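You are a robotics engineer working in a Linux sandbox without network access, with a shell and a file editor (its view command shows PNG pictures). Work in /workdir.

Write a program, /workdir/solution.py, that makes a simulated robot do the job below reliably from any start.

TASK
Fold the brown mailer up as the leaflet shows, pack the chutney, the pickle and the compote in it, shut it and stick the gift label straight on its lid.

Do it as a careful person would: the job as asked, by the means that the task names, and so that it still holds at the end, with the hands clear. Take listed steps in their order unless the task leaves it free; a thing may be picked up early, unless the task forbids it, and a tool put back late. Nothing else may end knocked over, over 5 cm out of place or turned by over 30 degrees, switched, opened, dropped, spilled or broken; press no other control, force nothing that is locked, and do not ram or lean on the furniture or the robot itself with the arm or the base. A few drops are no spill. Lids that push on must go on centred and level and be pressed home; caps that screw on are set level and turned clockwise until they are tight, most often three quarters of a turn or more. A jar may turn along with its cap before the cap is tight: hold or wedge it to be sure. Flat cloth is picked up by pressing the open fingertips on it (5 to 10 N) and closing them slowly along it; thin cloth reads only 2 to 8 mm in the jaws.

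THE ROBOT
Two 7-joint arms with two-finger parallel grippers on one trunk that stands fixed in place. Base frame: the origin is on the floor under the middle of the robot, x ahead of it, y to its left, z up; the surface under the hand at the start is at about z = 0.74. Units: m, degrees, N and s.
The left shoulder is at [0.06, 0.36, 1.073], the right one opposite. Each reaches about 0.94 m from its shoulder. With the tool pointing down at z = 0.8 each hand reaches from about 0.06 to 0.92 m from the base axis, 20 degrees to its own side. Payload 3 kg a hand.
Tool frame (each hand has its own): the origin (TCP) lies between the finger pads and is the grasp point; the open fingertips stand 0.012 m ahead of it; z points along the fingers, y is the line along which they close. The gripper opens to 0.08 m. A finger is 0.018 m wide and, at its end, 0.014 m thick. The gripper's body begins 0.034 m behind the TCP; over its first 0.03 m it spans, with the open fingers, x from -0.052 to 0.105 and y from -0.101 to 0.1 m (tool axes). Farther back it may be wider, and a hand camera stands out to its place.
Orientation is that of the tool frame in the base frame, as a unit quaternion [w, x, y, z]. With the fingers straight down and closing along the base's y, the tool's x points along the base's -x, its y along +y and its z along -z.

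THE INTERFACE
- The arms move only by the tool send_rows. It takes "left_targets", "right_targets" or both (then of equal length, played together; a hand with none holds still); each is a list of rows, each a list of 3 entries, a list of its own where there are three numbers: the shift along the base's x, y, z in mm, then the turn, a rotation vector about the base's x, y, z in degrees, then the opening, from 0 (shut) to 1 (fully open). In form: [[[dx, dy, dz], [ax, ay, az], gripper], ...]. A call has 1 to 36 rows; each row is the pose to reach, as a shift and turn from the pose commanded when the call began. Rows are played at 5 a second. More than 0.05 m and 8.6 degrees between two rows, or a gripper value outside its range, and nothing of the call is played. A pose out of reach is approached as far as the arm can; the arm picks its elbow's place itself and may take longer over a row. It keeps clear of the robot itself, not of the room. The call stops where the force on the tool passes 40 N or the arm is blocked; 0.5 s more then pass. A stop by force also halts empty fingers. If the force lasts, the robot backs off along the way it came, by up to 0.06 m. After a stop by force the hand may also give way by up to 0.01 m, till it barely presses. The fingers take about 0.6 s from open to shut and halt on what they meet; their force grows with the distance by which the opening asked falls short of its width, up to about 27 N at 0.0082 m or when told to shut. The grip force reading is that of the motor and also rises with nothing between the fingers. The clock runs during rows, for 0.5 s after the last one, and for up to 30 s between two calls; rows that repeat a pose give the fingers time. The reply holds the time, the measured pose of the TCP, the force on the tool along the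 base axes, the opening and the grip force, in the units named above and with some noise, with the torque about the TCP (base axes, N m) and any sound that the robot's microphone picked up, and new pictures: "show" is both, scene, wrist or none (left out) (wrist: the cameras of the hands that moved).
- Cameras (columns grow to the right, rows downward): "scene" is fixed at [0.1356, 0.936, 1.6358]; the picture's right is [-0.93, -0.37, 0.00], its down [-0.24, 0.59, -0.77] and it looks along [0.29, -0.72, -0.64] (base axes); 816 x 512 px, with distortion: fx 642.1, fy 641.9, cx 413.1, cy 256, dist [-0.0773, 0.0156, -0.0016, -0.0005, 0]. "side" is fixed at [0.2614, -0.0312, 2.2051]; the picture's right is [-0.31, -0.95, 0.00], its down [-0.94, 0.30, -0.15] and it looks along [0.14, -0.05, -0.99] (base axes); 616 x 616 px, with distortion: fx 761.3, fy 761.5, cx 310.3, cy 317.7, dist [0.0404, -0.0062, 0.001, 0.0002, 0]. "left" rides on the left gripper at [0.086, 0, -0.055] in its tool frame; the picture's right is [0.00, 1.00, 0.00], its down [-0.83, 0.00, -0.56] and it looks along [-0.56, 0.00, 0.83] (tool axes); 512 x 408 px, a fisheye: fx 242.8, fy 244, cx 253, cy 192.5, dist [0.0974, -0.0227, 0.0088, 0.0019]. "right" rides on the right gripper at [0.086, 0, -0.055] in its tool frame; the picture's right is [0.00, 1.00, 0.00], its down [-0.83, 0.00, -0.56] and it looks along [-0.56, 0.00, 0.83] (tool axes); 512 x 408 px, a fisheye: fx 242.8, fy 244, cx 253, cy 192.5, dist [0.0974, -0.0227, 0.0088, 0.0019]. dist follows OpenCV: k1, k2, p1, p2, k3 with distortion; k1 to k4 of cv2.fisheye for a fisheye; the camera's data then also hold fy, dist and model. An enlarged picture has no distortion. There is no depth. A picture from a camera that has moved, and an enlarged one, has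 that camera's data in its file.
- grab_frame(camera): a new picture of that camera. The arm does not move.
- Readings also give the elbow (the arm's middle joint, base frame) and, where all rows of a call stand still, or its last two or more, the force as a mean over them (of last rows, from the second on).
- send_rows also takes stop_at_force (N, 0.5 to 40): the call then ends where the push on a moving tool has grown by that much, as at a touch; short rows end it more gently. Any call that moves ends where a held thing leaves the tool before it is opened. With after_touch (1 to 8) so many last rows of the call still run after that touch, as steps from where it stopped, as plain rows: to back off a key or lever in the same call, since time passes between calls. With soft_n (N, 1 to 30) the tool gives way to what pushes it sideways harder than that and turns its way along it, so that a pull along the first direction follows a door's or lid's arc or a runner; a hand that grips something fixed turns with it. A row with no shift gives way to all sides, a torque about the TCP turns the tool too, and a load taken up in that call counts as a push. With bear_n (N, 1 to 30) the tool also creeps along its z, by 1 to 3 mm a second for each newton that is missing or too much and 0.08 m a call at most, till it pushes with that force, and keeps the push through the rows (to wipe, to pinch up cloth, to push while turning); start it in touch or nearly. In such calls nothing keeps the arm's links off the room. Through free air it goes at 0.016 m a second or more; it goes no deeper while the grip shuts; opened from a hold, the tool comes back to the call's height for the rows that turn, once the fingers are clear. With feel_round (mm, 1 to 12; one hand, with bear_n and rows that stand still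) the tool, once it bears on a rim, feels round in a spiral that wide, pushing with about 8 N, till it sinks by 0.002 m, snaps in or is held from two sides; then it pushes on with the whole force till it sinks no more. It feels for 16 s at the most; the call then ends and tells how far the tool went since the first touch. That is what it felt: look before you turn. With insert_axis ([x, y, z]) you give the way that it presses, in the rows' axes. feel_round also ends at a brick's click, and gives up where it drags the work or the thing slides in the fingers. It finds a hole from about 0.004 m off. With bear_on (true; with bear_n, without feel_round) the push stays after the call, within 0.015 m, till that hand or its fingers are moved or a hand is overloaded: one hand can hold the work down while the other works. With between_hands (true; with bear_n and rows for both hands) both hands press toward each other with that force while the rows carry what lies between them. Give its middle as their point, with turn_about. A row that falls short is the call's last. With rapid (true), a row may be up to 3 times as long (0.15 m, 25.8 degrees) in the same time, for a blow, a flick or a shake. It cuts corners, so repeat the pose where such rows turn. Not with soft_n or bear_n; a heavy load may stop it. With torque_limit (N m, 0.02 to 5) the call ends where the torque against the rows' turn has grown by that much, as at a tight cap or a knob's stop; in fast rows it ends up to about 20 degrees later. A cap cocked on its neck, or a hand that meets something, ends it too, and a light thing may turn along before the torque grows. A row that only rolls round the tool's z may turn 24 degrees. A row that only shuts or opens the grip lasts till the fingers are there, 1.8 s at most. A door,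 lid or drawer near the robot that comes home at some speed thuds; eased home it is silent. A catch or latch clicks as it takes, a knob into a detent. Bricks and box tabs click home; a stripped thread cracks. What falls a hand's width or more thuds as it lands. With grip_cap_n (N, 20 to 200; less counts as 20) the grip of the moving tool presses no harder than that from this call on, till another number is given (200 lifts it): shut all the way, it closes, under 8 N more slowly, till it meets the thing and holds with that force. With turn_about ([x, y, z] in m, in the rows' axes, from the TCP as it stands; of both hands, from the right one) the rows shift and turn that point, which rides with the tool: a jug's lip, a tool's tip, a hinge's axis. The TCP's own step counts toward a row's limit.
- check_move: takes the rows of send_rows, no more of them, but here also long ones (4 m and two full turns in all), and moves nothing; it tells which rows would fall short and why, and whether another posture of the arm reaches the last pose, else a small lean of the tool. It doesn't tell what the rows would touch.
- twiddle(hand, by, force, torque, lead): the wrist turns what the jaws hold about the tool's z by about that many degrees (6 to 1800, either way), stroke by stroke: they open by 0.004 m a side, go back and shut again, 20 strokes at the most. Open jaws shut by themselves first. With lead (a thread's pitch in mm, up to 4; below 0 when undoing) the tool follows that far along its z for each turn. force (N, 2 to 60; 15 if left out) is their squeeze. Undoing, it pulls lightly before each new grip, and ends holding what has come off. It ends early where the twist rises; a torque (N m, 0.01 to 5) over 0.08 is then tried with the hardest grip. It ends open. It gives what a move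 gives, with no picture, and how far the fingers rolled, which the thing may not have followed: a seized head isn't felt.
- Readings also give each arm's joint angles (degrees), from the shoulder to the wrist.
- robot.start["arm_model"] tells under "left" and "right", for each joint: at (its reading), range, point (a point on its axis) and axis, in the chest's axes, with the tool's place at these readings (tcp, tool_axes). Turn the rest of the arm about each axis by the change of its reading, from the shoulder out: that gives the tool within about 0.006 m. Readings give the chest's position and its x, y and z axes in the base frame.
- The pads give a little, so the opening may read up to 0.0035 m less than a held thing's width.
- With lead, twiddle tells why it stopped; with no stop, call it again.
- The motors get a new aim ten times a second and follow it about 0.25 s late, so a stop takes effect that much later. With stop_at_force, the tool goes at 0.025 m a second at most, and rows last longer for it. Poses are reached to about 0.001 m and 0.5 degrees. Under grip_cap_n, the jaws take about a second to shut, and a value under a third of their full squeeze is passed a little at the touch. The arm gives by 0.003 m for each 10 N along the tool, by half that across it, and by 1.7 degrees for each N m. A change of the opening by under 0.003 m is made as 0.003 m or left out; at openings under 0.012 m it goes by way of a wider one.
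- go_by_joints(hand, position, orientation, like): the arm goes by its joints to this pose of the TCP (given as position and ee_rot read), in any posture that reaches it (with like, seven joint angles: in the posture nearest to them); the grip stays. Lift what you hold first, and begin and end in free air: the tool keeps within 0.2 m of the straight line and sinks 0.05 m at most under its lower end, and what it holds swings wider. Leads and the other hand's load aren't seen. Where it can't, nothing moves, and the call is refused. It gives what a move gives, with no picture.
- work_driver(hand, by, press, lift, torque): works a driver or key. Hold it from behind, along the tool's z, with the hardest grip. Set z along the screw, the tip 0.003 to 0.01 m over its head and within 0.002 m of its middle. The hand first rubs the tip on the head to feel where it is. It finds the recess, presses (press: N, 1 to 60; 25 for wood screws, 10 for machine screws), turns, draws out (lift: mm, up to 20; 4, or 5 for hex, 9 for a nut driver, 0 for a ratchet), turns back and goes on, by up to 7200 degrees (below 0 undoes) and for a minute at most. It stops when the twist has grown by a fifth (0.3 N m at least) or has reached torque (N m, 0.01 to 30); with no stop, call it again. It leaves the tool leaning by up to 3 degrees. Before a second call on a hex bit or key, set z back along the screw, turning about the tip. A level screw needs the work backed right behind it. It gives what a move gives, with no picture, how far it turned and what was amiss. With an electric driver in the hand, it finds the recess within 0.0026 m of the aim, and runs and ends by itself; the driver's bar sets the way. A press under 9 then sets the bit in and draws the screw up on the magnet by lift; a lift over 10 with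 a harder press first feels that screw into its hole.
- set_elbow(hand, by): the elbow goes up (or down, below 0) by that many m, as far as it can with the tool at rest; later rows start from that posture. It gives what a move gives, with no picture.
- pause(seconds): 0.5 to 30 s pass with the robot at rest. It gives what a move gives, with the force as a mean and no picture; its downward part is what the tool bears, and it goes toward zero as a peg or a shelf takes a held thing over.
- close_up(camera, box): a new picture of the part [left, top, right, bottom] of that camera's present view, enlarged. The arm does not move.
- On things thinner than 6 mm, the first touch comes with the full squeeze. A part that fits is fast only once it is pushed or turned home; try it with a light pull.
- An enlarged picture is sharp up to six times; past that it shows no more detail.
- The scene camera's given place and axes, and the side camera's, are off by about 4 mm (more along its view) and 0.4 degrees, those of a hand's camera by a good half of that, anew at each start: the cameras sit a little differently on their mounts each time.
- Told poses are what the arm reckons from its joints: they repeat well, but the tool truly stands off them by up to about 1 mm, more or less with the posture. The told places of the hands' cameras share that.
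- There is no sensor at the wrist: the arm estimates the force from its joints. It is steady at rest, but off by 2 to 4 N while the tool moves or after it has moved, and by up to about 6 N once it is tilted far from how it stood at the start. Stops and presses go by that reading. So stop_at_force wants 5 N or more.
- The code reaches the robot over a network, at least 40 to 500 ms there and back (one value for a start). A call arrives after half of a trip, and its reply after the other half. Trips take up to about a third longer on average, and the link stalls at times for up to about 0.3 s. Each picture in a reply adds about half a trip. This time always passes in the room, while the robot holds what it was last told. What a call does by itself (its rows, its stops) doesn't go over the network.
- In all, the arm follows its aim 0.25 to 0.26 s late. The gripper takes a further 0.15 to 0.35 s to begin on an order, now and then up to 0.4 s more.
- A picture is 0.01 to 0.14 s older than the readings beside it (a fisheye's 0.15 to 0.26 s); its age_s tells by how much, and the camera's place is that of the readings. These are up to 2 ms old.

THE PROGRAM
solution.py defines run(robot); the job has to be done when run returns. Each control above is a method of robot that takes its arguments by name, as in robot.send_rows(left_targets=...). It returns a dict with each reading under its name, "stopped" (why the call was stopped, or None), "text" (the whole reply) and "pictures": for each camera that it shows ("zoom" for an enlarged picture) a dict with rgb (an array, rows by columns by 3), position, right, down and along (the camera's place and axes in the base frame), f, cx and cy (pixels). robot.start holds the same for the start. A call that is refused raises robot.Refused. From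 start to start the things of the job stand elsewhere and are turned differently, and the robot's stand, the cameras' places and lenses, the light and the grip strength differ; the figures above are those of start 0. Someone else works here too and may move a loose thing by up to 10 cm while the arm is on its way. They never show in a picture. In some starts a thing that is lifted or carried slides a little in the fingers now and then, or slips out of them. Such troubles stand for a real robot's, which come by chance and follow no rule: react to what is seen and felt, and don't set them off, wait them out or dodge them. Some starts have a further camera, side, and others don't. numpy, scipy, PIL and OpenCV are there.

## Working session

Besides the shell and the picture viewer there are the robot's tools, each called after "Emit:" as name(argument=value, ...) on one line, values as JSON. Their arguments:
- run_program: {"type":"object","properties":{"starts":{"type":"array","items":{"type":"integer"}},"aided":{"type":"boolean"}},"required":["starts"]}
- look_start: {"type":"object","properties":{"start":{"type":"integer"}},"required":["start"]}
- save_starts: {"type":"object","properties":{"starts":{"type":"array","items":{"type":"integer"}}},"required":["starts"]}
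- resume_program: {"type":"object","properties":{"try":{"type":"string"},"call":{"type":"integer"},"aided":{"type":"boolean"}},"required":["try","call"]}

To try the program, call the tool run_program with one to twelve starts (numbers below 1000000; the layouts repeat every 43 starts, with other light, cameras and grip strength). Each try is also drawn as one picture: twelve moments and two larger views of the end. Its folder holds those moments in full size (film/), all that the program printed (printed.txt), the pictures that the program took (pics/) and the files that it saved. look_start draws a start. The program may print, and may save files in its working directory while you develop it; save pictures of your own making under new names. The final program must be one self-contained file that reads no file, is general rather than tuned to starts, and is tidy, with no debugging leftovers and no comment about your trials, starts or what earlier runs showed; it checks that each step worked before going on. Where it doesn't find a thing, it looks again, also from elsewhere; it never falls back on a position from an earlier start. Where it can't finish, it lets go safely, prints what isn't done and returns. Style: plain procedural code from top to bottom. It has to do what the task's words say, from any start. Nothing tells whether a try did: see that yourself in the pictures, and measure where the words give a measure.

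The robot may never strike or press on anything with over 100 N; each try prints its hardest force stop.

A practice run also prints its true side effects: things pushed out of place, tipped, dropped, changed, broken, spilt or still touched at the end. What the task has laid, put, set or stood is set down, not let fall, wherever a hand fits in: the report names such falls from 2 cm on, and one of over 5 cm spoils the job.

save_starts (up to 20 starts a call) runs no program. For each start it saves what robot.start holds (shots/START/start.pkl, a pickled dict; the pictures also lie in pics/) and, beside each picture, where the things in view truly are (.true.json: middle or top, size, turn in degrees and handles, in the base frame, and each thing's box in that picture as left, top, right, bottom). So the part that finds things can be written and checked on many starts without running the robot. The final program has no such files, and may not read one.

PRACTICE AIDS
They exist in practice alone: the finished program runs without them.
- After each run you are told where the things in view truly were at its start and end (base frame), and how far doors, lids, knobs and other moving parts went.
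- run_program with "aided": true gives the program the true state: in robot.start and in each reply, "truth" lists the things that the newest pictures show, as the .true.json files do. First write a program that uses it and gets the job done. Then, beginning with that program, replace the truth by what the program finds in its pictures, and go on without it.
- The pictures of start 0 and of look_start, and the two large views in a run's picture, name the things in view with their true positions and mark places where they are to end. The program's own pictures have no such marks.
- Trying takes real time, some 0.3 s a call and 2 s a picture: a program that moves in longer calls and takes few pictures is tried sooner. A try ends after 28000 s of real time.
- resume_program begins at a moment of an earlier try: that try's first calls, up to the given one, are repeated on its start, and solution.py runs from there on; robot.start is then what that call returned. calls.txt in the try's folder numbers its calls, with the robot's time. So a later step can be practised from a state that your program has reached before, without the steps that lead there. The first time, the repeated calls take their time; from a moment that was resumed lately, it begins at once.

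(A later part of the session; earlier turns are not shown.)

Emit:
run_program(starts=[303,307,311,312,316,319,322,325,328,330,334,338])

```text
start 303: the program ran to its end; ended at 921 s after 549 calls; force stops 0; side effects: none; picture: runs/127_start303/film.png
truly, at the start (base frame, m): brown mailer middle [0.429, 0.069, 0.741], turned -71.0 degrees; chutney middle [0.397, 0.364, 0.762], turned 167.0 degrees; brown mailer inside top [0.433, 0.07, 0.743], turned -71.0 degrees; pickle middle [0.693, 0.316, 0.762], turned -119.0 degrees; compote middle [0.548, 0.376, 0.762], turned -82.0 degrees; gift label middle [0.435, -0.367, 0.815], turned -70.0 degrees; brown mailer right back ear middle [0.568, -0.025, 0.741], turned to 0.0 degrees (shut 90.0, open 0.0); brown mailer right lid wing middle [0.66, 0.02, 0.741], turned to 0.0 degrees (shut 90.0, open 0.0); brown mailer right outer wall middle [0.477, -0.066, 0.741], turned to 0.0 degrees (shut 90.0, open 0.0); brown mailer right wall top middle [0.49, -0.102, 0.741], turned to 0.0 degrees (shut 90.0, open 0.0); brown mailer right inner wall middle [0.502, -0.137, 0.741], turned to 0.0 degrees (shut 90.0, open 0.0); brown mailer back wall middle [0.525, 0.103, 0.741], turned to -0.0 degrees (shut 90.0, open 0.0); brown mailer lid middle [0.618, 0.136, 0.741], turned to -0.0 degrees (shut 90.0, open 0.0); leaflet middle [0.872, 0.013, 0.873], turned -91.0 degrees; brown mailer tuck flap middle [0.709, 0.168, 0.741], turned to -0.0 degrees (shut 90.0, open 0.0); brown mailer left lid wing middle [0.578, 0.252, 0.741], turned to 0.0 degrees (shut 90.0, open 0.0)
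truly, at the end (base frame, m): brown mailer middle [0.467, 0.023, 0.741], turned -91.0 degrees; chutney middle [0.492, 0.027, 0.765], turned 163.0 degrees; pickle middle [0.445, 0.081, 0.765], turned -64.0 degrees; compote middle [0.443, -0.007, 0.765], turned -82.0 degrees; gift label middle [0.466, 0.001, 0.81], turned -91.0 degrees; brown mailer lid middle [0.468, 0.023, 0.808], turned to 91.5 degrees (shut 90.0, open 0.0); brown mailer back wall middle [0.533, 0.022, 0.776], turned to 90.5 degrees (shut 90.0, open 0.0); brown mailer right wall top middle [0.465, -0.083, 0.811], turned to 85.5 degrees (shut 90.0, open 0.0); brown mailer left wall top middle [0.468, 0.128, 0.811], turned to 86.3 degrees (shut 90.0, open 0.0); brown mailer left lid wing middle [0.468, 0.118, 0.782], turned to 94.0 degrees (shut 90.0, open 0.0); brown mailer right lid wing middle [0.466, -0.075, 0.782], turned to 89.2 degrees (shut 90.0, open 0.0); brown mailer tuck flap middle [0.403, 0.023, 0.775], turned to 88.1 degrees (shut 90.0, open 0.0); brown mailer front wall middle [0.4, 0.023, 0.776], turned to 89.4 degrees (shut 90.0, open 0.0); brown mailer right inner wall middle [0.465, -0.079, 0.777], turned to 93.9 degrees (shut 90.0, open 0.0); brown mailer left inner wall middle [0.468, 0.124, 0.777], turned to 93.1 degrees (shut 90.0, open 0.0); brown mailer right back ear middle [0.502, -0.083, 0.774], turned to 89.6 degrees (shut 90.0, open 0.0)
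truly, parts that move: brown mailer right back ear turns from 90 (shut) to 0 (open) degrees: 0 at the start, 0 to 172 on the way, 89.6 at the end; brown mailer right lid wing turns from 90 (shut) to 0 (open) degrees: 0 at the start, -15.1 to 172 on the way, 89.2 at the end; brown mailer right outer wall turns from 90 (shut) to 0 (open) degrees: 0 at the start, 0 to 90.4 on the way, 89.6 at the end; brown mailer right wall top turns from 90 (shut) to 0 (open) degrees: 0 at the start, -2.5 to 88.8 on the way, 85.5 at the end; brown mailer right inner wall turns from 90 (shut) to 0 (open) degrees: 0 at the start, 0 to 140.6 on the way, 93.9 at the end; brown mailer back wall turns from 90 (shut) to 0 (open) degrees: -0 at the start, -0 to 91.8 on the way, 90.5 at the end; brown mailer lid turns from 90 (shut) to 0 (open) degrees: -0 at the start, -1.5 to 91.5 on the way, 91.5 at the end; brown mailer tuck flap turns from 90 (shut) to 0 (open) degrees: -0 at the start, -0.4 to 117.5 on the way, 88.1 at the end
The mailer is folded, packed, shut and labelled.

start 307: the program ran to its end; ended at 948 s after 535 calls; force stops 1, the hardest at 40 N; side effects: none; picture: runs/127_start307/film.png
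truly, at the start (base frame, m): brown mailer middle [0.485, 0.149, 0.741], turned -113.0 degrees; chutney middle [0.751, 0.31, 0.762], turned -38.0 degrees; brown mailer inside top [0.489, 0.147, 0.743], turned -113.0 degrees; pickle middle [0.423, 0.399, 0.762], turned -136.0 degrees; compote middle [0.659, 0.317, 0.762], turned -142.0 degrees; gift label middle [0.535, -0.333, 0.815], turned -61.0 degrees; brown mailer left front ear middle [0.447, 0.312, 0.741], turned to -0.0 degrees (shut 90.0, open 0.0); brown mailer left wall top middle [0.557, 0.315, 0.741], turned to 0.0 degrees (shut 90.0, open 0.0); brown mailer left outer wall middle [0.542, 0.28, 0.741], turned to 0.0 degrees (shut 90.0, open 0.0); brown mailer left inner wall middle [0.572, 0.349, 0.741], turned to 0.0 degrees (shut 90.0, open 0.0); brown mailer right lid wing middle [0.621, -0.044, 0.741], turned to 0.0 degrees (shut 90.0, open 0.0); brown mailer lid middle [0.669, 0.069, 0.741], turned to -0.0 degrees (shut 90.0, open 0.0); brown mailer tuck flap middle [0.757, 0.031, 0.741], turned to -0.0 degrees (shut 90.0, open 0.0); brown mailer front wall middle [0.393, 0.189, 0.741], turned to 0.0 degrees (shut 90.0, open 0.0); brown mailer left back ear middle [0.63, 0.233, 0.741], turned to 0.0 degrees (shut 90.0, open 0.0); brown mailer right back ear middle [0.523, -0.015, 0.741], turned to 0.0 degrees (shut 90.0, open 0.0)
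truly, at the end (base frame, m): brown mailer middle [0.46, 0.033, 0.741], turned -90.0 degrees; chutney middle [0.49, 0.035, 0.765], turned -37.0 degrees; brown mailer inside top [0.464, 0.033, 0.743], turned -90.0 degrees; compote middle [0.436, 0.0, 0.765], turned -152.0 degrees; gift label middle [0.464, 0.013, 0.81], turned -90.0 degrees; brown mailer lid middle [0.461, 0.033, 0.808], turned to 91.5 degrees (shut 90.0, open 0.0); brown mailer back wall middle [0.526, 0.033, 0.776], turned to 90.6 degrees (shut 90.0, open 0.0); brown mailer right wall top middle [0.461, -0.073, 0.811], turned to 84.8 degrees (shut 90.0, open 0.0); brown mailer left wall top middle [0.46, 0.138, 0.811], turned to 86.9 degrees (shut 90.0, open 0.0); brown mailer right lid wing middle [0.461, -0.063, 0.782], turned to 93.2 degrees (shut 90.0, open 0.0); brown mailer left lid wing middle [0.46, 0.128, 0.782], turned to 93.6 degrees (shut 90.0, open 0.0); brown mailer tuck flap middle [0.397, 0.032, 0.775], turned to 88.1 degrees (shut 90.0, open 0.0); brown mailer front wall middle [0.393, 0.032, 0.776], turned to 89.4 degrees (shut 90.0, open 0.0); brown mailer right inner wall middle [0.461, -0.069, 0.777], turned to 94.6 degrees (shut 90.0, open 0.0); brown mailer left inner wall middle [0.46, 0.134, 0.777], turned to 92.5 degrees (shut 90.0, open 0.0); brown mailer right back ear middle [0.497, -0.072, 0.774], turned to 89.6 degrees (shut 90.0, open 0.0)
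truly, parts that move: brown mailer left front ear turns from 90 (shut) to 0 (open) degrees: -0 at the start, -0 to 172 on the way, 89.6 at the end; brown mailer left wall top turns from 90 (shut) to 0 (open) degrees: 0 at the start, -0.3 to 89.6 on the way, 86.9 at the end; brown mailer left outer wall turns from 90 (shut) to 0 (open) degrees: 0 at the start, 0 to 90.4 on the way, 89.6 at the end; brown mailer left inner wall turns from 90 (shut) to 0 (open) degrees: 0 at the start, 0 to 140.4 on the way, 92.5 at the end; brown mailer right lid wing turns from 90 (shut) to 0 (open) degrees: 0 at the start, -5.7 to 172 on the way, 93.2 at the end; brown mailer lid turns from 90 (shut) to 0 (open) degrees: -0 at the start, -1.4 to 91.5 on the way, 91.5 at the end; brown mailer tuck flap turns from 90 (shut) to 0 (open) degrees: -0 at the start, -0 to 116.7 on the way, 88.1 at the end; brown mailer front wall turns from 90 (shut) to 0 (open) degrees: 0 at the start, 0 to 89.5 on the way, 89.4 at the end
The mailer is folded, packed, shut and labelled.

start 311: the program ran to its end; ended at 844 s after 510 calls; force stops 1, the hardest at 40 N; side effects: none; picture: runs/127_start311/film.png
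truly, at the start (base frame, m): brown mailer middle [0.464, 0.03, 0.741], turned -100.0 degrees; chutney middle [0.591, 0.375, 0.762], turned -135.0 degrees; brown mailer inside top [0.468, 0.029, 0.743], turned -100.0 degrees; pickle middle [0.458, 0.348, 0.762], turned -4.0 degrees; compote middle [0.377, 0.419, 0.762], turned 78.0 degrees; gift label middle [0.6, -0.333, 0.815], turned -80.0 degrees; brown mailer left inner wall middle [0.501, 0.245, 0.741], turned to 0.0 degrees (shut 90.0, open 0.0); brown mailer back wall middle [0.564, 0.013, 0.741], turned to -0.0 degrees (shut 90.0, open 0.0); brown mailer left wall top middle [0.495, 0.208, 0.741], turned to 0.0 degrees (shut 90.0, open 0.0); brown mailer right back ear middle [0.539, -0.12, 0.741], turned to 0.0 degrees (shut 90.0, open 0.0); brown mailer right outer wall middle [0.44, -0.111, 0.741], turned to 0.0 degrees (shut 90.0, open 0.0); brown mailer lid middle [0.662, -0.004, 0.741], turned to -0.0 degrees (shut 90.0, open 0.0); brown mailer left outer wall middle [0.488, 0.171, 0.741], turned to 0.0 degrees (shut 90.0, open 0.0); brown mailer right lid wing middle [0.642, -0.125, 0.741], turned to 0.0 degrees (shut 90.0, open 0.0); brown mailer right wall top middle [0.433, -0.148, 0.741], turned to 0.0 degrees (shut 90.0, open 0.0); brown mailer right inner wall middle [0.427, -0.185, 0.741], turned to 0.0 degrees (shut 90.0, open 0.0)
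truly, at the end (base frame, m): brown mailer middle [0.46, 0.028, 0.741], turned -90.0 degrees; chutney middle [0.485, 0.031, 0.765], turned -134.0 degrees; brown mailer inside top [0.464, 0.028, 0.743], turned -90.0 degrees; pickle middle [0.435, 0.086, 0.765], turned -4.0 degrees; compote middle [0.437, -0.003, 0.765], turned 79.0 degrees; gift label middle [0.463, 0.007, 0.81], turned -90.0 degrees; brown mailer lid middle [0.461, 0.028, 0.808], turned to 91.5 degrees (shut 90.0, open 0.0); brown mailer back wall middle [0.526, 0.028, 0.776], turned to 90.6 degrees (shut 90.0, open 0.0); brown mailer left wall top middle [0.46, 0.133, 0.811], turned to 87.8 degrees (shut 90.0, open 0.0); brown mailer right wall top middle [0.46, -0.077, 0.811], turned to 84.9 degrees (shut 90.0, open 0.0); brown mailer left lid wing middle [0.461, 0.123, 0.782], turned to 93.5 degrees (shut 90.0, open 0.0); brown mailer right lid wing middle [0.461, -0.07, 0.782], turned to 89.2 degrees (shut 90.0, open 0.0); brown mailer tuck flap middle [0.396, 0.028, 0.775], turned to 88.1 degrees (shut 90.0, open 0.0); brown mailer front wall middle [0.393, 0.028, 0.776], turned to 89.4 degrees (shut 90.0, open 0.0); brown mailer left inner wall middle [0.46, 0.129, 0.777], turned to 91.6 degrees (shut 90.0, open 0.0); brown mailer right inner wall middle [0.46, -0.074, 0.777], turned to 94.5 degrees (shut 90.0, open 0.0)
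truly, parts that move: brown mailer left inner wall turns from 90 (shut) to 0 (open) degrees: 0 at the start, 0 to 140.6 on the way, 91.6 at the end; brown mailer back wall turns from 90 (shut) to 0 (open) degrees: -0 at the start, -0 to 91.6 on the way, 90.6 at the end; brown mailer left wall top turns from 90 (shut) to 0 (open) degrees: 0 at the start, -0.3 to 90.2 on the way, 87.8 at the end; brown mailer right back ear turns from 90 (shut) to 0 (open) degrees: 0 at the start, 0 to 172 on the way, 89.6 at the end; brown mailer right outer wall turns from 90 (shut) to 0 (open) degrees: 0 at the start, 0 to 90.4 on the way, 89.6 at the end; brown mailer lid turns from 90 (shut) to 0 (open) degrees: -0 at the start, -0.9 to 91.5 on the way, 91.5 at the end; brown mailer left outer wall turns from 90 (shut) to 0 (open) degrees: 0 at the start, -0.1 to 90.4 on the way, 89.6 at the end; brown mailer right lid wing turns from 90 (shut) to 0 (open) degrees: 0 at the start, -7.1 to 172 on the way, 89.2 at the end
The mailer is folded, packed, shut and labelled.

start 312: the program ran to its end; ended at 864 s after 508 calls; force stops 0; side effects: none; picture: runs/127_start312/film.png
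truly, at the start (base frame, m): brown mailer middle [0.522, 0.047, 0.741], turned -105.0 degrees; chutney middle [0.723, 0.395, 0.762], turned -167.0 degrees; brown mailer inside top [0.526, 0.046, 0.743], turned -105.0 degrees; pickle middle [0.623, 0.315, 0.762], turned 71.0 degrees; compote middle [0.717, 0.213, 0.762], turned -59.0 degrees; gift label middle [0.608, -0.358, 0.815], turned -111.0 degrees; brown mailer left inner wall middle [0.577, 0.259, 0.741], turned to 0.0 degrees (shut 90.0, open 0.0); brown mailer right lid wing middle [0.686, -0.122, 0.741], turned to 0.0 degrees (shut 90.0, open 0.0); brown mailer right back ear middle [0.585, -0.108, 0.741], turned to 0.0 degrees (shut 90.0, open 0.0); brown mailer left wall top middle [0.567, 0.222, 0.741], turned to 0.0 degrees (shut 90.0, open 0.0); brown mailer left outer wall middle [0.558, 0.186, 0.741], turned to 0.0 degrees (shut 90.0, open 0.0); brown mailer left front ear middle [0.459, 0.203, 0.741], turned to -0.0 degrees (shut 90.0, open 0.0); label feeder middle [0.633, -0.368, 0.777], turned -111.0 degrees; brown mailer lid middle [0.716, -0.003, 0.741], turned to -0.0 degrees (shut 90.0, open 0.0); brown mailer right wall top middle [0.477, -0.128, 0.741], turned to 0.0 degrees (shut 90.0, open 0.0); brown mailer right outer wall middle [0.486, -0.091, 0.741], turned to 0.0 degrees (shut 90.0, open 0.0)
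truly, at the end (base frame, m): brown mailer middle [0.462, 0.031, 0.741], turned -90.0 degrees; chutney middle [0.486, 0.033, 0.765], turned -166.0 degrees; brown mailer inside top [0.466, 0.031, 0.743], turned -90.0 degrees; pickle middle [0.436, 0.089, 0.765], turned 71.0 degrees; compote middle [0.437, 0.0, 0.765], turned -59.0 degrees; gift label middle [0.463, 0.009, 0.81], turned -90.0 degrees; brown mailer lid middle [0.463, 0.031, 0.808], turned to 91.5 degrees (shut 90.0, open 0.0); brown mailer back wall middle [0.528, 0.031, 0.776], turned to 90.6 degrees (shut 90.0, open 0.0); brown mailer right wall top middle [0.461, -0.074, 0.811], turned to 85.6 degrees (shut 90.0, open 0.0); brown mailer left wall top middle [0.462, 0.136, 0.811], turned to 87.4 degrees (shut 90.0, open 0.0); brown mailer right lid wing middle [0.462, -0.063, 0.782], turned to 96.9 degrees (shut 90.0, open 0.0); brown mailer left lid wing middle [0.463, 0.126, 0.782], turned to 94.0 degrees (shut 90.0, open 0.0); brown mailer tuck flap middle [0.398, 0.031, 0.775], turned to 88.1 degrees (shut 90.0, open 0.0); brown mailer front wall middle [0.395, 0.031, 0.776], turned to 89.4 degrees (shut 90.0, open 0.0); brown mailer right inner wall middle [0.461, -0.071, 0.777], turned to 93.7 degrees (shut 90.0, open 0.0); brown mailer left inner wall middle [0.462, 0.132, 0.777], turned to 92.0 degrees (shut 90.0, open 0.0)
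truly, parts that move: brown mailer left inner wall turns from 90 (shut) to 0 (open) degrees: 0 at the start, 0 to 140.4 on the way, 92 at the end; brown mailer right lid wing turns from 90 (shut) to 0 (open) degrees: 0 at the start, -8.2 to 172 on the way, 96.9 at the end; brown mailer right back ear turns from 90 (shut) to 0 (open) degrees: 0 at the start, 0 to 172 on the way, 89.6 at the end; brown mailer left wall top turns from 90 (shut) to 0 (open) degrees: 0 at the start, -0.3 to 89.4 on the way, 87.4 at the end; brown mailer left outer wall turns from 90 (shut) to 0 (open) degrees: 0 at the start, 0 to 90.4 on the way, 89.6 at the end; brown mailer left front ear turns from 90 (shut) to 0 (open) degrees: -0 at the start, -0 to 172 on the way, 89.6 at the end; brown mailer lid turns from 90 (shut) to 0 (open) degrees: -0 at the start, -1.3 to 91.5 on the way, 91.5 at the end; brown mailer right wall top turns from 90 (shut) to 0 (open) degrees: 0 at the start, -0.3 to 88.8 on the way, 85.6 at the end
The mailer is folded, packed, shut and labelled.

start 316: the program ran to its end; ended at 904 s after 536 calls; force stops 1, the hardest at 40 N; side effects: none; picture: runs/127_start316/film.png
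truly, at the start (base frame, m): brown mailer middle [0.522, -0.123, 0.741], turned -67.0 degrees; chutney middle [0.382, 0.266, 0.762], turned 127.0 degrees; brown mailer inside top [0.526, -0.121, 0.743], turned -67.0 degrees; pickle middle [0.566, 0.194, 0.762], turned 164.0 degrees; compote middle [0.675, 0.153, 0.762], turned 93.0 degrees; gift label middle [0.626, -0.436, 0.815], turned -126.0 degrees; brown mailer right front ear middle [0.482, -0.286, 0.741], turned to -0.0 degrees (shut 90.0, open 0.0); brown mailer right outer wall middle [0.577, -0.255, 0.741], turned to 0.0 degrees (shut 90.0, open 0.0); brown mailer right wall top middle [0.592, -0.289, 0.741], turned to 0.0 degrees (shut 90.0, open 0.0); brown mailer front wall middle [0.429, -0.162, 0.741], turned to 0.0 degrees (shut 90.0, open 0.0); brown mailer right inner wall middle [0.606, -0.324, 0.741], turned to 0.0 degrees (shut 90.0, open 0.0); brown mailer right back ear middle [0.666, -0.209, 0.741], turned to 0.0 degrees (shut 90.0, open 0.0); brown mailer back wall middle [0.615, -0.084, 0.741], turned to -0.0 degrees (shut 90.0, open 0.0); label feeder middle [0.647, -0.451, 0.777], turned -126.0 degrees; brown mailer left lid wing middle [0.66, 0.069, 0.741], turned to 0.0 degrees (shut 90.0, open 0.0); brown mailer left back ear middle [0.561, 0.04, 0.741], turned to 0.0 degrees (shut 90.0, open 0.0)
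truly, at the end (base frame, m): brown mailer middle [0.455, 0.014, 0.741], turned -90.0 degrees; chutney middle [0.484, 0.018, 0.765], turned 128.0 degrees; brown mailer inside top [0.459, 0.014, 0.743], turned -90.0 degrees; pickle middle [0.427, 0.072, 0.765], turned 151.0 degrees; compote middle [0.433, -0.017, 0.765], turned 97.0 degrees; gift label middle [0.458, -0.007, 0.81], turned -90.0 degrees; brown mailer lid middle [0.456, 0.014, 0.808], turned to 91.5 degrees (shut 90.0, open 0.0); brown mailer back wall middle [0.521, 0.014, 0.776], turned to 90.6 degrees (shut 90.0, open 0.0); brown mailer right wall top middle [0.455, -0.091, 0.811], turned to 86.7 degrees (shut 90.0, open 0.0); brown mailer left wall top middle [0.455, 0.119, 0.811], turned to 85.7 degrees (shut 90.0, open 0.0); brown mailer right lid wing middle [0.456, -0.081, 0.782], turned to 94.9 degrees (shut 90.0, open 0.0); brown mailer left lid wing middle [0.456, 0.11, 0.782], turned to 92.6 degrees (shut 90.0, open 0.0); brown mailer tuck flap middle [0.391, 0.014, 0.775], turned to 88.1 degrees (shut 90.0, open 0.0); brown mailer front wall middle [0.388, 0.014, 0.776], turned to 89.4 degrees (shut 90.0, open 0.0); brown mailer left inner wall middle [0.455, 0.116, 0.777], turned to 93.7 degrees (shut 90.0, open 0.0); brown mailer right inner wall middle [0.455, -0.087, 0.777], turned to 92.7 degrees (shut 90.0, open 0.0)
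truly, parts that move: brown mailer right front ear turns from 90 (shut) to 0 (open) degrees: -0 at the start, -0 to 172 on the way, 89.6 at the end; brown mailer right outer wall turns from 90 (shut) to 0 (open) degrees: 0 at the start, 0 to 90.4 on the way, 89.6 at the end; brown mailer right wall top turns from 90 (shut) to 0 (open) degrees: 0 at the start, -0.2 to 89.2 on the way, 86.7 at the end; brown mailer front wall turns from 90 (shut) to 0 (open) degrees: 0 at the start, 0 to 90.9 on the way, 89.4 at the end; brown mailer right inner wall turns from 90 (shut) to 0 (open) degrees: 0 at the start, 0 to 140 on the way, 92.7 at the end; brown mailer right back ear turns from 90 (shut) to 0 (open) degrees: 0 at the start, 0 to 172 on the way, 89.6 at the end; brown mailer back wall turns from 90 (shut) to 0 (open) degrees: -0 at the start, -0 to 92 on the way, 90.6 at the end; brown mailer left lid wing turns from 90 (shut) to 0 (open) degrees: 0 at the start, -3.5 to 172 on the way, 92.6 at the end
The mailer is folded, packed, shut and labelled.

start 319: the program ran to its end; ended at 872 s after 504 calls; force stops 1, the hardest at 40 N; side effects: none; picture: runs/127_start319/film.png
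truly, at the start (base frame, m): brown mailer middle [0.538, -0.155, 0.741], turned -96.0 degrees; chutney middle [0.487, 0.249, 0.762], turned -167.0 degrees; brown mailer inside top [0.542, -0.155, 0.743], turned -96.0 degrees; pickle middle [0.574, 0.173, 0.762], turned 157.0 degrees; compote middle [0.697, 0.089, 0.762], turned 70.0 degrees; gift label middle [0.603, -0.486, 0.815], turned -72.0 degrees; brown mailer right outer wall middle [0.522, -0.297, 0.741], turned to 0.0 degrees (shut 90.0, open 0.0); brown mailer right front ear middle [0.424, -0.278, 0.741], turned to -0.0 degrees (shut 90.0, open 0.0); brown mailer right wall top middle [0.518, -0.334, 0.741], turned to 0.0 degrees (shut 90.0, open 0.0); brown mailer right inner wall middle [0.514, -0.371, 0.741], turned to 0.0 degrees (shut 90.0, open 0.0); brown mailer front wall middle [0.438, -0.144, 0.741], turned to 0.0 degrees (shut 90.0, open 0.0); brown mailer right back ear middle [0.622, -0.3, 0.741], turned to 0.0 degrees (shut 90.0, open 0.0); brown mailer back wall middle [0.639, -0.166, 0.741], turned to -0.0 degrees (shut 90.0, open 0.0); label feeder middle [0.627, -0.478, 0.777], turned -72.0 degrees; brown mailer right lid wing middle [0.725, -0.299, 0.741], turned to 0.0 degrees (shut 90.0, open 0.0); brown mailer left inner wall middle [0.562, 0.062, 0.741], turned to 0.0 degrees (shut 90.0, open 0.0)
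truly, at the end (base frame, m): brown mailer middle [0.467, 0.017, 0.741], turned -87.0 degrees; chutney middle [0.495, 0.022, 0.765], turned -163.0 degrees; brown mailer inside top [0.471, 0.018, 0.743], turned -87.0 degrees; pickle middle [0.441, 0.073, 0.765], turned 159.0 degrees; compote middle [0.444, -0.015, 0.765], turned 72.0 degrees; gift label middle [0.47, -0.002, 0.81], turned -88.0 degrees; brown mailer lid middle [0.468, 0.018, 0.808], turned to 91.4 degrees (shut 90.0, open 0.0); brown mailer back wall middle [0.533, 0.021, 0.776], turned to 90.7 degrees (shut 90.0, open 0.0); brown mailer left wall top middle [0.462, 0.123, 0.811], turned to 87.0 degrees (shut 90.0, open 0.0); brown mailer right wall top middle [0.472, -0.088, 0.811], turned to 87.6 degrees (shut 90.0, open 0.0); brown mailer left lid wing middle [0.463, 0.113, 0.782], turned to 93.6 degrees (shut 90.0, open 0.0); brown mailer right lid wing middle [0.472, -0.08, 0.782], turned to 89.2 degrees (shut 90.0, open 0.0); brown mailer tuck flap middle [0.404, 0.015, 0.775], turned to 88.2 degrees (shut 90.0, open 0.0); brown mailer front wall middle [0.4, 0.014, 0.776], turned to 89.4 degrees (shut 90.0, open 0.0); brown mailer left inner wall middle [0.462, 0.119, 0.777], turned to 92.4 degrees (shut 90.0, open 0.0); brown mailer right inner wall middle [0.472, -0.084, 0.777], turned to 91.8 degrees (shut 90.0, open 0.0)
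truly, parts that move: brown mailer right outer wall turns from 90 (shut) to 0 (open) degrees: 0 at the start, 0 to 90.4 on the way, 89.6 at the end; brown mailer right front ear turns from 90 (shut) to 0 (open) degrees: -0 at the start, -0 to 172 on the way, 89.6 at the end; brown mailer right wall top turns from 90 (shut) to 0 (open) degrees: 0 at the start, -0.3 to 88.9 on the way, 87.6 at the end; brown mailer right inner wall turns from 90 (shut) to 0 (open) degrees: 0 at the start, 0 to 140 on the way, 91.8 at the end; brown mailer front wall turns from 90 (shut) to 0 (open) degrees: 0 at the start, 0 to 90 on the way, 89.4 at the end; brown mailer right back ear turns from 90 (shut) to 0 (open) degrees: 0 at the start, 0 to 172 on the way, 89.6 at the end; brown mailer back wall turns from 90 (shut) to 0 (open) degrees: -0 at the start, -0 to 91.5 on the way, 90.7 at the end; brown mailer right lid wing turns from 90 (shut) to 0 (open) degrees: 0 at the start, -8 to 172 on the way, 89.2 at the end
The mailer is folded, packed, shut and labelled.

start 322: the program ran to its end; ended at 805 s after 497 calls; force stops 0; side effects: none; picture: runs/127_start322/film.png
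truly, at the start (base frame, m): brown mailer middle [0.48, -0.053, 0.741], turned -85.0 degrees; chutney middle [0.507, 0.311, 0.762], turned 38.0 degrees; brown mailer inside top [0.484, -0.053, 0.743], turned -85.0 degrees; pickle middle [0.633, 0.313, 0.762], turned -20.0 degrees; compote middle [0.698, 0.182, 0.762], turned 3.0 degrees; gift label middle [0.689, -0.319, 0.815], turned -90.0 degrees; brown mailer right back ear middle [0.592, -0.178, 0.741], turned to 0.0 degrees (shut 90.0, open 0.0); brown mailer left inner wall middle [0.46, 0.164, 0.741], turned to 0.0 degrees (shut 90.0, open 0.0); brown mailer left wall top middle [0.463, 0.127, 0.741], turned to 0.0 degrees (shut 90.0, open 0.0); brown mailer right lid wing middle [0.692, -0.157, 0.741], turned to 0.0 degrees (shut 90.0, open 0.0); brown mailer left outer wall middle [0.467, 0.089, 0.741], turned to 0.0 degrees (shut 90.0, open 0.0); brown mailer back wall middle [0.581, -0.044, 0.741], turned to -0.0 degrees (shut 90.0, open 0.0); brown mailer right outer wall middle [0.494, -0.196, 0.741], turned to 0.0 degrees (shut 90.0, open 0.0); brown mailer right wall top middle [0.497, -0.233, 0.741], turned to 0.0 degrees (shut 90.0, open 0.0); brown mailer left back ear middle [0.567, 0.09, 0.741], turned to 0.0 degrees (shut 90.0, open 0.0); brown mailer lid middle [0.68, -0.035, 0.741], turned to -0.0 degrees (shut 90.0, open 0.0)
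truly, at the end (base frame, m): brown mailer middle [0.462, 0.019, 0.741], turned -85.0 degrees; brown mailer inside top [0.466, 0.019, 0.743], turned -85.0 degrees; pickle middle [0.431, 0.074, 0.765], turned -15.0 degrees; compote middle [0.441, -0.015, 0.765], turned 9.0 degrees; gift label middle [0.461, 0.0, 0.81], turned -86.0 degrees; brown mailer lid middle [0.463, 0.019, 0.808], turned to 91.5 degrees (shut 90.0, open 0.0); brown mailer back wall middle [0.528, 0.024, 0.776], turned to 90.6 degrees (shut 90.0, open 0.0); brown mailer left wall top middle [0.454, 0.123, 0.811], turned to 87.8 degrees (shut 90.0, open 0.0); brown mailer right wall top middle [0.471, -0.086, 0.811], turned to 87.4 degrees (shut 90.0, open 0.0); brown mailer left lid wing middle [0.455, 0.113, 0.782], turned to 94.7 degrees (shut 90.0, open 0.0); brown mailer right lid wing middle [0.47, -0.076, 0.782], turned to 94.9 degrees (shut 90.0, open 0.0); brown mailer tuck flap middle [0.399, 0.013, 0.775], turned to 88.1 degrees (shut 90.0, open 0.0); brown mailer front wall middle [0.395, 0.013, 0.776], turned to 89.4 degrees (shut 90.0, open 0.0); brown mailer left inner wall middle [0.454, 0.12, 0.777], turned to 91.6 degrees (shut 90.0, open 0.0); brown mailer right inner wall middle [0.47, -0.082, 0.777], turned to 92.0 degrees (shut 90.0, open 0.0); brown mailer left back ear middle [0.49, 0.126, 0.774], turned to 89.6 degrees (shut 90.0, open 0.0)
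truly, parts that move: brown mailer right back ear turns from 90 (shut) to 0 (open) degrees: 0 at the start, 0 to 172 on the way, 89.6 at the end; brown mailer left inner wall turns from 90 (shut) to 0 (open) degrees: 0 at the start, 0 to 140.2 on the way, 91.6 at the end; brown mailer left wall top turns from 90 (shut) to 0 (open) degrees: 0 at the start, -0.3 to 89.3 on the way, 87.8 at the end; brown mailer right lid wing turns from 90 (shut) to 0 (open) degrees: 0 at the start, -3.2 to 172 on the way, 94.9 at the end; brown mailer left outer wall turns from 90 (shut) to 0 (open) degrees: 0 at the start, 0 to 90.4 on the way, 89.6 at the end; brown mailer back wall turns from 90 (shut) to 0 (open) degrees: -0 at the start, -0 to 92 on the way, 90.6 at the end; brown mailer right outer wall turns from 90 (shut) to 0 (open) degrees: 0 at the start, 0 to 90.4 on the way, 89.6 at the end; brown mailer right wall top turns from 90 (shut) to 0 (open) degrees: 0 at the start, -0.3 to 88.7 on the way, 87.4 at the end
The mailer is folded, packed, shut and labelled.

start 325: the program ran to its end; ended at 140 s after 102 calls; force stops 0; side effects: none; picture: runs/127_start325/film.png
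truly, at the start (base frame, m): brown mailer middle [0.372, -0.148, 0.741], turned -104.0 degrees; chutney middle [0.37, 0.239, 0.762], turned 155.0 degrees; brown mailer inside top [0.376, -0.149, 0.743], turned -104.0 degrees; pickle middle [0.511, 0.231, 0.762], turned -160.0 degrees; compote middle [0.315, 0.078, 0.762], turned 16.0 degrees; gift label middle [0.578, -0.421, 0.815], turned -64.0 degrees; brown mailer right lid wing middle [0.537, -0.316, 0.741], turned to 0.0 degrees (shut 90.0, open 0.0); label feeder middle [0.601, -0.409, 0.777], turned -64.0 degrees; brown mailer right back ear middle [0.436, -0.303, 0.741], turned to 0.0 degrees (shut 90.0, open 0.0); brown mailer lid middle [0.566, -0.196, 0.741], turned to -0.0 degrees (shut 90.0, open 0.0); brown mailer back wall middle [0.47, -0.172, 0.741], turned to -0.0 degrees (shut 90.0, open 0.0); brown mailer right outer wall middle [0.337, -0.286, 0.741], turned to 0.0 degrees (shut 90.0, open 0.0); brown mailer tuck flap middle [0.659, -0.219, 0.741], turned to -0.0 degrees (shut 90.0, open 0.0); brown mailer right wall top middle [0.328, -0.323, 0.741], turned to 0.0 degrees (shut 90.0, open 0.0); brown mailer right inner wall middle [0.319, -0.359, 0.741], turned to 0.0 degrees (shut 90.0, open 0.0); brown mailer left inner wall middle [0.424, 0.064, 0.741], turned to 0.0 degrees (shut 90.0, open 0.0)
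truly, at the end (base frame, m): brown mailer middle [0.372, -0.148, 0.741], turned -104.0 degrees; chutney middle [0.72, 0.41, 0.762], turned 155.0 degrees; brown mailer inside top [0.376, -0.149, 0.743], turned -104.0 degrees; pickle middle [0.81, 0.41, 0.762], turned -160.0 degrees; compote middle [0.63, 0.411, 0.762], turned 15.0 degrees; gift label middle [0.578, -0.421, 0.815], turned -64.0 degrees; brown mailer left back ear middle [0.501, -0.041, 0.741], turned to 0.0 degrees (shut 90.0, open 0.0); brown mailer left outer wall middle [0.406, -0.009, 0.741], turned to 0.0 degrees (shut 90.0, open 0.0); brown mailer back wall middle [0.47, -0.172, 0.741], turned to -0.0 degrees (shut 90.0, open 0.0); brown mailer left wall top middle [0.415, 0.028, 0.741], turned to 0.0 degrees (shut 90.0, open 0.0); brown mailer left lid wing middle [0.597, -0.077, 0.741], turned to 0.0 degrees (shut 90.0, open 0.0); brown mailer left inner wall middle [0.424, 0.064, 0.741], turned to 0.0 degrees (shut 90.0, open 0.0); brown mailer lid middle [0.566, -0.196, 0.741], turned to -0.0 degrees (shut 90.0, open 0.0); brown mailer left front ear middle [0.308, 0.007, 0.741], turned to -0.0 degrees (shut 90.0, open 0.0); brown mailer front wall middle [0.274, -0.123, 0.741], turned to 0.0 degrees (shut 90.0, open 0.0); brown mailer right back ear middle [0.436, -0.303, 0.741], turned to 0.0 degrees (shut 90.0, open 0.0)
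truly, parts that move: brown mailer right lid wing turns from 90 (shut) to 0 (open) degrees: 0 at the start, 0 to 0 on the way, 0 at the end; brown mailer right back ear turns from 90 (shut) to 0 (open) degrees: 0 at the start, 0 to 0 on the way, 0 at the end; brown mailer lid turns from 90 (shut) to 0 (open) degrees: -0 at the start, -0 to -0 on the way, -0 at the end; brown mailer back wall turns from 90 (shut) to 0 (open) degrees: -0 at the start, -0 to -0 on the way, -0 at the end; brown mailer right outer wall turns from 90 (shut) to 0 (open) degrees: 0 at the start, 0 to 0 on the way, 0 at the end; brown mailer tuck flap turns from 90 (shut) to 0 (open) degrees: -0 at the start, -0 to -0 on the way, -0 at the end; brown mailer right wall top turns from 90 (shut) to 0 (open) degrees: 0 at the start, 0 to 0 on the way, 0 at the end; brown mailer right inner wall turns from 90 (shut) to 0 (open) degrees: 0 at the start, 0 to 0 on the way, 0 at the end
Stopped, as the mailer is lost from sight.
Not done: make room, crease blank, stand walls, fold left, fold right, pack, shut, stick label

start 328: the program ran to its end; ended at 869 s after 546 calls; force stops 0; side effects: none; picture: runs/127_start328/film.png
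truly, at the start (base frame, m): brown mailer middle [0.475, -0.077, 0.741], turned -90.0 degrees; chutney middle [0.361, 0.209, 0.762], turned 112.0 degrees; brown mailer inside top [0.479, -0.077, 0.743], turned -90.0 degrees; pickle middle [0.619, 0.216, 0.762], turned -152.0 degrees; compote middle [0.413, 0.321, 0.762], turned 88.0 degrees; gift label middle [0.705, -0.345, 0.815], turned -115.0 degrees; brown mailer left inner wall middle [0.474, 0.141, 0.741], turned to 0.0 degrees (shut 90.0, open 0.0); brown mailer left wall top middle [0.474, 0.103, 0.741], turned to 0.0 degrees (shut 90.0, open 0.0); brown mailer left back ear middle [0.574, 0.058, 0.741], turned to 0.0 degrees (shut 90.0, open 0.0); brown mailer left outer wall middle [0.475, 0.066, 0.741], turned to 0.0 degrees (shut 90.0, open 0.0); brown mailer right back ear middle [0.575, -0.212, 0.741], turned to 0.0 degrees (shut 90.0, open 0.0); brown mailer back wall middle [0.576, -0.077, 0.741], turned to -0.0 degrees (shut 90.0, open 0.0); brown mailer right outer wall middle [0.476, -0.22, 0.741], turned to 0.0 degrees (shut 90.0, open 0.0); brown mailer right lid wing middle [0.677, -0.2, 0.741], turned to 0.0 degrees (shut 90.0, open 0.0); brown mailer left lid wing middle [0.676, 0.046, 0.741], turned to 0.0 degrees (shut 90.0, open 0.0); brown mailer right wall top middle [0.476, -0.258, 0.741], turned to 0.0 degrees (shut 90.0, open 0.0)
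truly, at the end (base frame, m): brown mailer middle [0.467, 0.018, 0.741], turned -91.0 degrees; chutney middle [0.493, 0.02, 0.765], turned 111.0 degrees; brown mailer inside top [0.471, 0.018, 0.743], turned -91.0 degrees; pickle middle [0.443, 0.075, 0.765], turned -171.0 degrees; compote middle [0.441, -0.013, 0.765], turned 87.0 degrees; gift label middle [0.469, -0.003, 0.81], turned -91.0 degrees; brown mailer lid middle [0.467, 0.018, 0.808], turned to 91.5 degrees (shut 90.0, open 0.0); brown mailer back wall middle [0.533, 0.017, 0.776], turned to 90.6 degrees (shut 90.0, open 0.0); brown mailer right wall top middle [0.464, -0.087, 0.811], turned to 86.6 degrees (shut 90.0, open 0.0); brown mailer left wall top middle [0.469, 0.123, 0.811], turned to 87.1 degrees (shut 90.0, open 0.0); brown mailer right lid wing middle [0.465, -0.076, 0.782], turned to 95.9 degrees (shut 90.0, open 0.0); brown mailer left lid wing middle [0.469, 0.113, 0.782], turned to 93.7 degrees (shut 90.0, open 0.0); brown mailer tuck flap middle [0.403, 0.019, 0.775], turned to 88.1 degrees (shut 90.0, open 0.0); brown mailer front wall middle [0.4, 0.019, 0.776], turned to 89.4 degrees (shut 90.0, open 0.0); brown mailer right inner wall middle [0.465, -0.083, 0.777], turned to 92.8 degrees (shut 90.0, open 0.0); brown mailer left inner wall middle [0.469, 0.119, 0.777], turned to 92.3 degrees (shut 90.0, open 0.0)
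truly, parts that move: brown mailer left inner wall turns from 90 (shut) to 0 (open) degrees: 0 at the start, -0.1 to 140.2 on the way, 92.3 at the end; brown mailer left wall top turns from 90 (shut) to 0 (open) degrees: 0 at the start, -0.3 to 88.7 on the way, 87.1 at the end; brown mailer left back ear turns from 90 (shut) to 0 (open) degrees: 0 at the start, 0 to 172 on the way, 89.6 at the end; brown mailer left outer wall turns from 90 (shut) to 0 (open) degrees: 0 at the start, 0 to 90.4 on the way, 89.6 at the end; brown mailer right back ear turns from 90 (shut) to 0 (open) degrees: 0 at the start, 0 to 172 on the way, 89.6 at the end; brown mailer back wall turns from 90 (shut) to 0 (open) degrees: -0 at the start, -0 to 91.5 on the way, 90.6 at the end; brown mailer right outer wall turns from 90 (shut) to 0 (open) degrees: 0 at the start, 0 to 90.4 on the way, 89.6 at the end; brown mailer right lid wing turns from 90 (shut) to 0 (open) degrees: 0 at the start, -6.5 to 172 on the way, 95.9 at the end
The mailer is folded, packed, shut and labelled.

start 330: the program ran to its end; ended at 985 s after 505 calls; force stops 1, the hardest at 40 N; side effects: none; picture: runs/127_start330/film.png
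truly, at the start (base frame, m): brown mailer middle [0.514, 0.015, 0.741], turned -94.0 degrees; chutney middle [0.437, 0.376, 0.762], turned -111.0 degrees; brown mailer inside top [0.518, 0.014, 0.743], turned -94.0 degrees; pickle middle [0.57, 0.355, 0.762], turned -177.0 degrees; compote middle [0.664, 0.258, 0.762], turned 36.0 degrees; gift label middle [0.757, -0.349, 0.815], turned -102.0 degrees; brown mailer right wall top middle [0.5, -0.166, 0.741], turned to 0.0 degrees (shut 90.0, open 0.0); brown mailer right outer wall middle [0.503, -0.128, 0.741], turned to 0.0 degrees (shut 90.0, open 0.0); brown mailer right inner wall middle [0.497, -0.203, 0.741], turned to 0.0 degrees (shut 90.0, open 0.0); brown mailer right back ear middle [0.603, -0.128, 0.741], turned to 0.0 degrees (shut 90.0, open 0.0); brown mailer right front ear middle [0.404, -0.112, 0.741], turned to -0.0 degrees (shut 90.0, open 0.0); brown mailer left inner wall middle [0.531, 0.232, 0.741], turned to 0.0 degrees (shut 90.0, open 0.0); brown mailer right lid wing middle [0.705, -0.124, 0.741], turned to 0.0 degrees (shut 90.0, open 0.0); brown mailer left wall top middle [0.528, 0.195, 0.741], turned to 0.0 degrees (shut 90.0, open 0.0); brown mailer back wall middle [0.615, 0.007, 0.741], turned to -0.0 degrees (shut 90.0, open 0.0); brown mailer left front ear middle [0.425, 0.157, 0.741], turned to -0.0 degrees (shut 90.0, open 0.0)
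truly, at the end (base frame, m): brown mailer middle [0.474, 0.039, 0.741], turned -89.0 degrees; chutney middle [0.498, 0.041, 0.765], turned -126.0 degrees; brown mailer inside top [0.478, 0.039, 0.743], turned -89.0 degrees; pickle middle [0.447, 0.095, 0.765], turned -174.0 degrees; compote middle [0.45, 0.006, 0.765], turned 38.0 degrees; gift label middle [0.477, 0.017, 0.81], turned -90.0 degrees; brown mailer lid middle [0.475, 0.039, 0.808], turned to 91.5 degrees (shut 90.0, open 0.0); brown mailer back wall middle [0.54, 0.041, 0.776], turned to 90.6 degrees (shut 90.0, open 0.0); brown mailer right wall top middle [0.477, -0.066, 0.811], turned to 86.8 degrees (shut 90.0, open 0.0); brown mailer left wall top middle [0.471, 0.144, 0.811], turned to 86.9 degrees (shut 90.0, open 0.0); brown mailer right lid wing middle [0.477, -0.054, 0.783], turned to 99.9 degrees (shut 90.0, open 0.0); brown mailer left lid wing middle [0.472, 0.134, 0.782], turned to 94.1 degrees (shut 90.0, open 0.0); brown mailer tuck flap middle [0.411, 0.037, 0.775], turned to 88.1 degrees (shut 90.0, open 0.0); brown mailer front wall middle [0.407, 0.037, 0.776], turned to 89.4 degrees (shut 90.0, open 0.0); brown mailer right inner wall middle [0.477, -0.062, 0.777], turned to 92.6 degrees (shut 90.0, open 0.0); brown mailer left inner wall middle [0.472, 0.14, 0.777], turned to 92.5 degrees (shut 90.0, open 0.0)
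truly, parts that move: brown mailer right wall top turns from 90 (shut) to 0 (open) degrees: 0 at the start, -0.3 to 88.3 on the way, 86.8 at the end; brown mailer right outer wall turns from 90 (shut) to 0 (open) degrees: 0 at the start, 0 to 90.4 on the way, 89.6 at the end; brown mailer right inner wall turns from 90 (shut) to 0 (open) degrees: 0 at the start, 0 to 139.9 on the way, 92.6 at the end; brown mailer right back ear turns from 90 (shut) to 0 (open) degrees: 0 at the start, 0 to 172 on the way, 89.6 at the end; brown mailer right front ear turns from 90 (shut) to 0 (open) degrees: -0 at the start, -0 to 172 on the way, 89.6 at the end; brown mailer left inner wall turns from 90 (shut) to 0 (open) degrees: 0 at the start, 0 to 140.8 on the way, 92.5 at the end; brown mailer right lid wing turns from 90 (shut) to 0 (open) degrees: 0 at the start, -6.9 to 172 on the way, 99.9 at the end; brown mailer left wall top turns from 90 (shut) to 0 (open) degrees: 0 at the start, -0.3 to 88.7 on the way, 86.9 at the end
The mailer is folded, packed, shut and labelled.

start 334: the program ran to its end; ended at 847 s after 512 calls; force stops 0; side effects: none; picture: runs/127_start334/film.png
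truly, at the start (base frame, m): brown mailer middle [0.388, 0.074, 0.741], turned -96.0 degrees; chutney middle [0.561, 0.222, 0.762], turned -155.0 degrees; brown mailer inside top [0.392, 0.074, 0.743], turned -96.0 degrees; pickle middle [0.333, 0.402, 0.762], turned -29.0 degrees; compote middle [0.577, 0.329, 0.762], turned 109.0 degrees; gift label middle [0.487, -0.341, 0.815], turned -63.0 degrees; brown mailer right back ear middle [0.472, -0.071, 0.741], turned to 0.0 degrees (shut 90.0, open 0.0); brown mailer right lid wing middle [0.575, -0.07, 0.741], turned to 0.0 degrees (shut 90.0, open 0.0); brown mailer right outer wall middle [0.372, -0.068, 0.741], turned to 0.0 degrees (shut 90.0, open 0.0); brown mailer right wall top middle [0.368, -0.106, 0.741], turned to 0.0 degrees (shut 90.0, open 0.0); brown mailer back wall middle [0.489, 0.063, 0.741], turned to -0.0 degrees (shut 90.0, open 0.0); brown mailer right inner wall middle [0.364, -0.143, 0.741], turned to 0.0 degrees (shut 90.0, open 0.0); brown mailer lid middle [0.587, 0.052, 0.741], turned to -0.0 degrees (shut 90.0, open 0.0); brown mailer right front ear middle [0.274, -0.049, 0.741], turned to -0.0 degrees (shut 90.0, open 0.0); brown mailer tuck flap middle [0.683, 0.042, 0.741], turned to -0.0 degrees (shut 90.0, open 0.0); label feeder middle [0.511, -0.33, 0.777], turned -63.0 degrees
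truly, at the end (base frame, m): brown mailer middle [0.459, 0.027, 0.741], turned -90.0 degrees; chutney middle [0.489, 0.028, 0.765], turned -157.0 degrees; brown mailer inside top [0.463, 0.027, 0.743], turned -90.0 degrees; pickle middle [0.435, 0.083, 0.765], turned -28.0 degrees; compote middle [0.435, -0.006, 0.765], turned 109.0 degrees; gift label middle [0.462, 0.008, 0.81], turned -90.0 degrees; brown mailer lid middle [0.46, 0.027, 0.808], turned to 91.5 degrees (shut 90.0, open 0.0); brown mailer left wall top middle [0.46, 0.132, 0.811], turned to 86.5 degrees (shut 90.0, open 0.0); brown mailer back wall middle [0.525, 0.026, 0.776], turned to 90.6 degrees (shut 90.0, open 0.0); brown mailer right wall top middle [0.459, -0.079, 0.811], turned to 85.0 degrees (shut 90.0, open 0.0); brown mailer left lid wing middle [0.46, 0.121, 0.782], turned to 94.7 degrees (shut 90.0, open 0.0); brown mailer right lid wing middle [0.459, -0.068, 0.782], turned to 94.9 degrees (shut 90.0, open 0.0); brown mailer tuck flap middle [0.396, 0.027, 0.775], turned to 88.1 degrees (shut 90.0, open 0.0); brown mailer front wall middle [0.392, 0.027, 0.776], turned to 89.4 degrees (shut 90.0, open 0.0); brown mailer left inner wall middle [0.46, 0.128, 0.777], turned to 92.9 degrees (shut 90.0, open 0.0); brown mailer right inner wall middle [0.459, -0.075, 0.777], turned to 94.4 degrees (shut 90.0, open 0.0)
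truly, parts that move: brown mailer right back ear turns from 90 (shut) to 0 (open) degrees: 0 at the start, 0 to 172 on the way, 89.6 at the end; brown mailer right lid wing turns from 90 (shut) to 0 (open) degrees: 0 at the start, -6.5 to 172 on the way, 94.9 at the end; brown mailer right outer wall turns from 90 (shut) to 0 (open) degrees: 0 at the start, 0 to 90.4 on the way, 89.6 at the end; brown mailer right wall top turns from 90 (shut) to 0 (open) degrees: 0 at the start, -2.5 to 88.2 on the way, 85 at the end; brown mailer back wall turns from 90 (shut) to 0 (open) degrees: -0 at the start, -0 to 92 on the way, 90.6 at the end; brown mailer right inner wall turns from 90 (shut) to 0 (open) degrees: 0 at the start, 0 to 139.4 on the way, 94.4 at the end; brown mailer lid turns from 90 (shut) to 0 (open) degrees: -0 at the start, -1.5 to 91.5 on the way, 91.5 at the end; brown mailer right front ear turns from 90 (shut) to 0 (open) degrees: -0 at the start, -0 to 172 on the way, 89.6 at the end
The mailer is folded, packed, shut and labelled.

start 338: the program ran to its end; ended at 868 s after 524 calls; force stops 0; side effects: none; picture: runs/127_start338/film.png
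truly, at the start (base frame, m): brown mailer middle [0.365, 0.042, 0.741], turned -81.0 degrees; chutney middle [0.476, 0.314, 0.762], turned 116.0 degrees; brown mailer inside top [0.369, 0.042, 0.743], turned -81.0 degrees; pickle middle [0.572, 0.278, 0.762], turned -24.0 degrees; compote middle [0.725, 0.126, 0.762], turned -89.0 degrees; gift label middle [0.436, -0.425, 0.815], turned -60.0 degrees; brown mailer right lid wing middle [0.583, -0.049, 0.741], turned to 0.0 degrees (shut 90.0, open 0.0); brown mailer left lid wing middle [0.545, 0.194, 0.741], turned to 0.0 degrees (shut 90.0, open 0.0); brown mailer right back ear middle [0.485, -0.076, 0.741], turned to 0.0 degrees (shut 90.0, open 0.0); brown mailer left back ear middle [0.443, 0.19, 0.741], turned to 0.0 degrees (shut 90.0, open 0.0); brown mailer lid middle [0.563, 0.073, 0.741], turned to -0.0 degrees (shut 90.0, open 0.0); brown mailer tuck flap middle [0.658, 0.087, 0.741], turned to -0.0 degrees (shut 90.0, open 0.0); brown mailer left wall top middle [0.337, 0.22, 0.741], turned to 0.0 degrees (shut 90.0, open 0.0); leaflet middle [0.919, -0.023, 0.873], turned -90.0 degrees; brown mailer left outer wall middle [0.343, 0.183, 0.741], turned to 0.0 degrees (shut 90.0, open 0.0); brown mailer left inner wall middle [0.332, 0.257, 0.741], turned to 0.0 degrees (shut 90.0, open 0.0)
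truly, at the end (base frame, m): brown mailer middle [0.46, 0.032, 0.741], turned -89.0 degrees; chutney middle [0.487, 0.035, 0.765], turned 115.0 degrees; brown mailer inside top [0.464, 0.032, 0.743], turned -89.0 degrees; pickle middle [0.435, 0.088, 0.765], turned -7.0 degrees; compote middle [0.438, 0.0, 0.765], turned -87.0 degrees; gift label middle [0.462, 0.014, 0.81], turned -90.0 degrees; brown mailer lid middle [0.461, 0.032, 0.808], turned to 91.5 degrees (shut 90.0, open 0.0); brown mailer back wall middle [0.526, 0.033, 0.776], turned to 90.6 degrees (shut 90.0, open 0.0); brown mailer left wall top middle [0.459, 0.138, 0.811], turned to 86.4 degrees (shut 90.0, open 0.0); brown mailer right wall top middle [0.461, -0.073, 0.811], turned to 85.9 degrees (shut 90.0, open 0.0); brown mailer left lid wing middle [0.46, 0.128, 0.782], turned to 94.0 degrees (shut 90.0, open 0.0); brown mailer right lid wing middle [0.462, -0.065, 0.782], turned to 89.2 degrees (shut 90.0, open 0.0); brown mailer tuck flap middle [0.397, 0.032, 0.775], turned to 88.1 degrees (shut 90.0, open 0.0); brown mailer front wall middle [0.393, 0.032, 0.776], turned to 89.4 degrees (shut 90.0, open 0.0); brown mailer left inner wall middle [0.459, 0.134, 0.777], turned to 93.0 degrees (shut 90.0, open 0.0); brown mailer right inner wall middle [0.461, -0.069, 0.777], turned to 93.5 degrees (shut 90.0, open 0.0)
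truly, parts that move: brown mailer right lid wing turns from 90 (shut) to 0 (open) degrees: 0 at the start, -7.6 to 172 on the way, 89.2 at the end; brown mailer left lid wing turns from 90 (shut) to 0 (open) degrees: 0 at the start, -2 to 172 on the way, 94 at the end; brown mailer right back ear turns from 90 (shut) to 0 (open) degrees: 0 at the start, 0 to 172 on the way, 89.6 at the end; brown mailer left back ear turns from 90 (shut) to 0 (open) degrees: 0 at the start, 0 to 172 on the way, 89.6 at the end; brown mailer lid turns from 90 (shut) to 0 (open) degrees: -0 at the start, -0.9 to 91.5 on the way, 91.5 at the end; brown mailer tuck flap turns from 90 (shut) to 0 (open) degrees: -0 at the start, -0 to 116.8 on the way, 88.1 at the end; brown mailer left wall top turns from 90 (shut) to 0 (open) degrees: 0 at the start, -0.3 to 89.2 on the way, 86.4 at the end; brown mailer left outer wall turns from 90 (shut) to 0 (open) degrees: 0 at the start, 0 to 90.4 on the way, 89.6 at the end
The mailer is folded, packed, shut and labelled.
```

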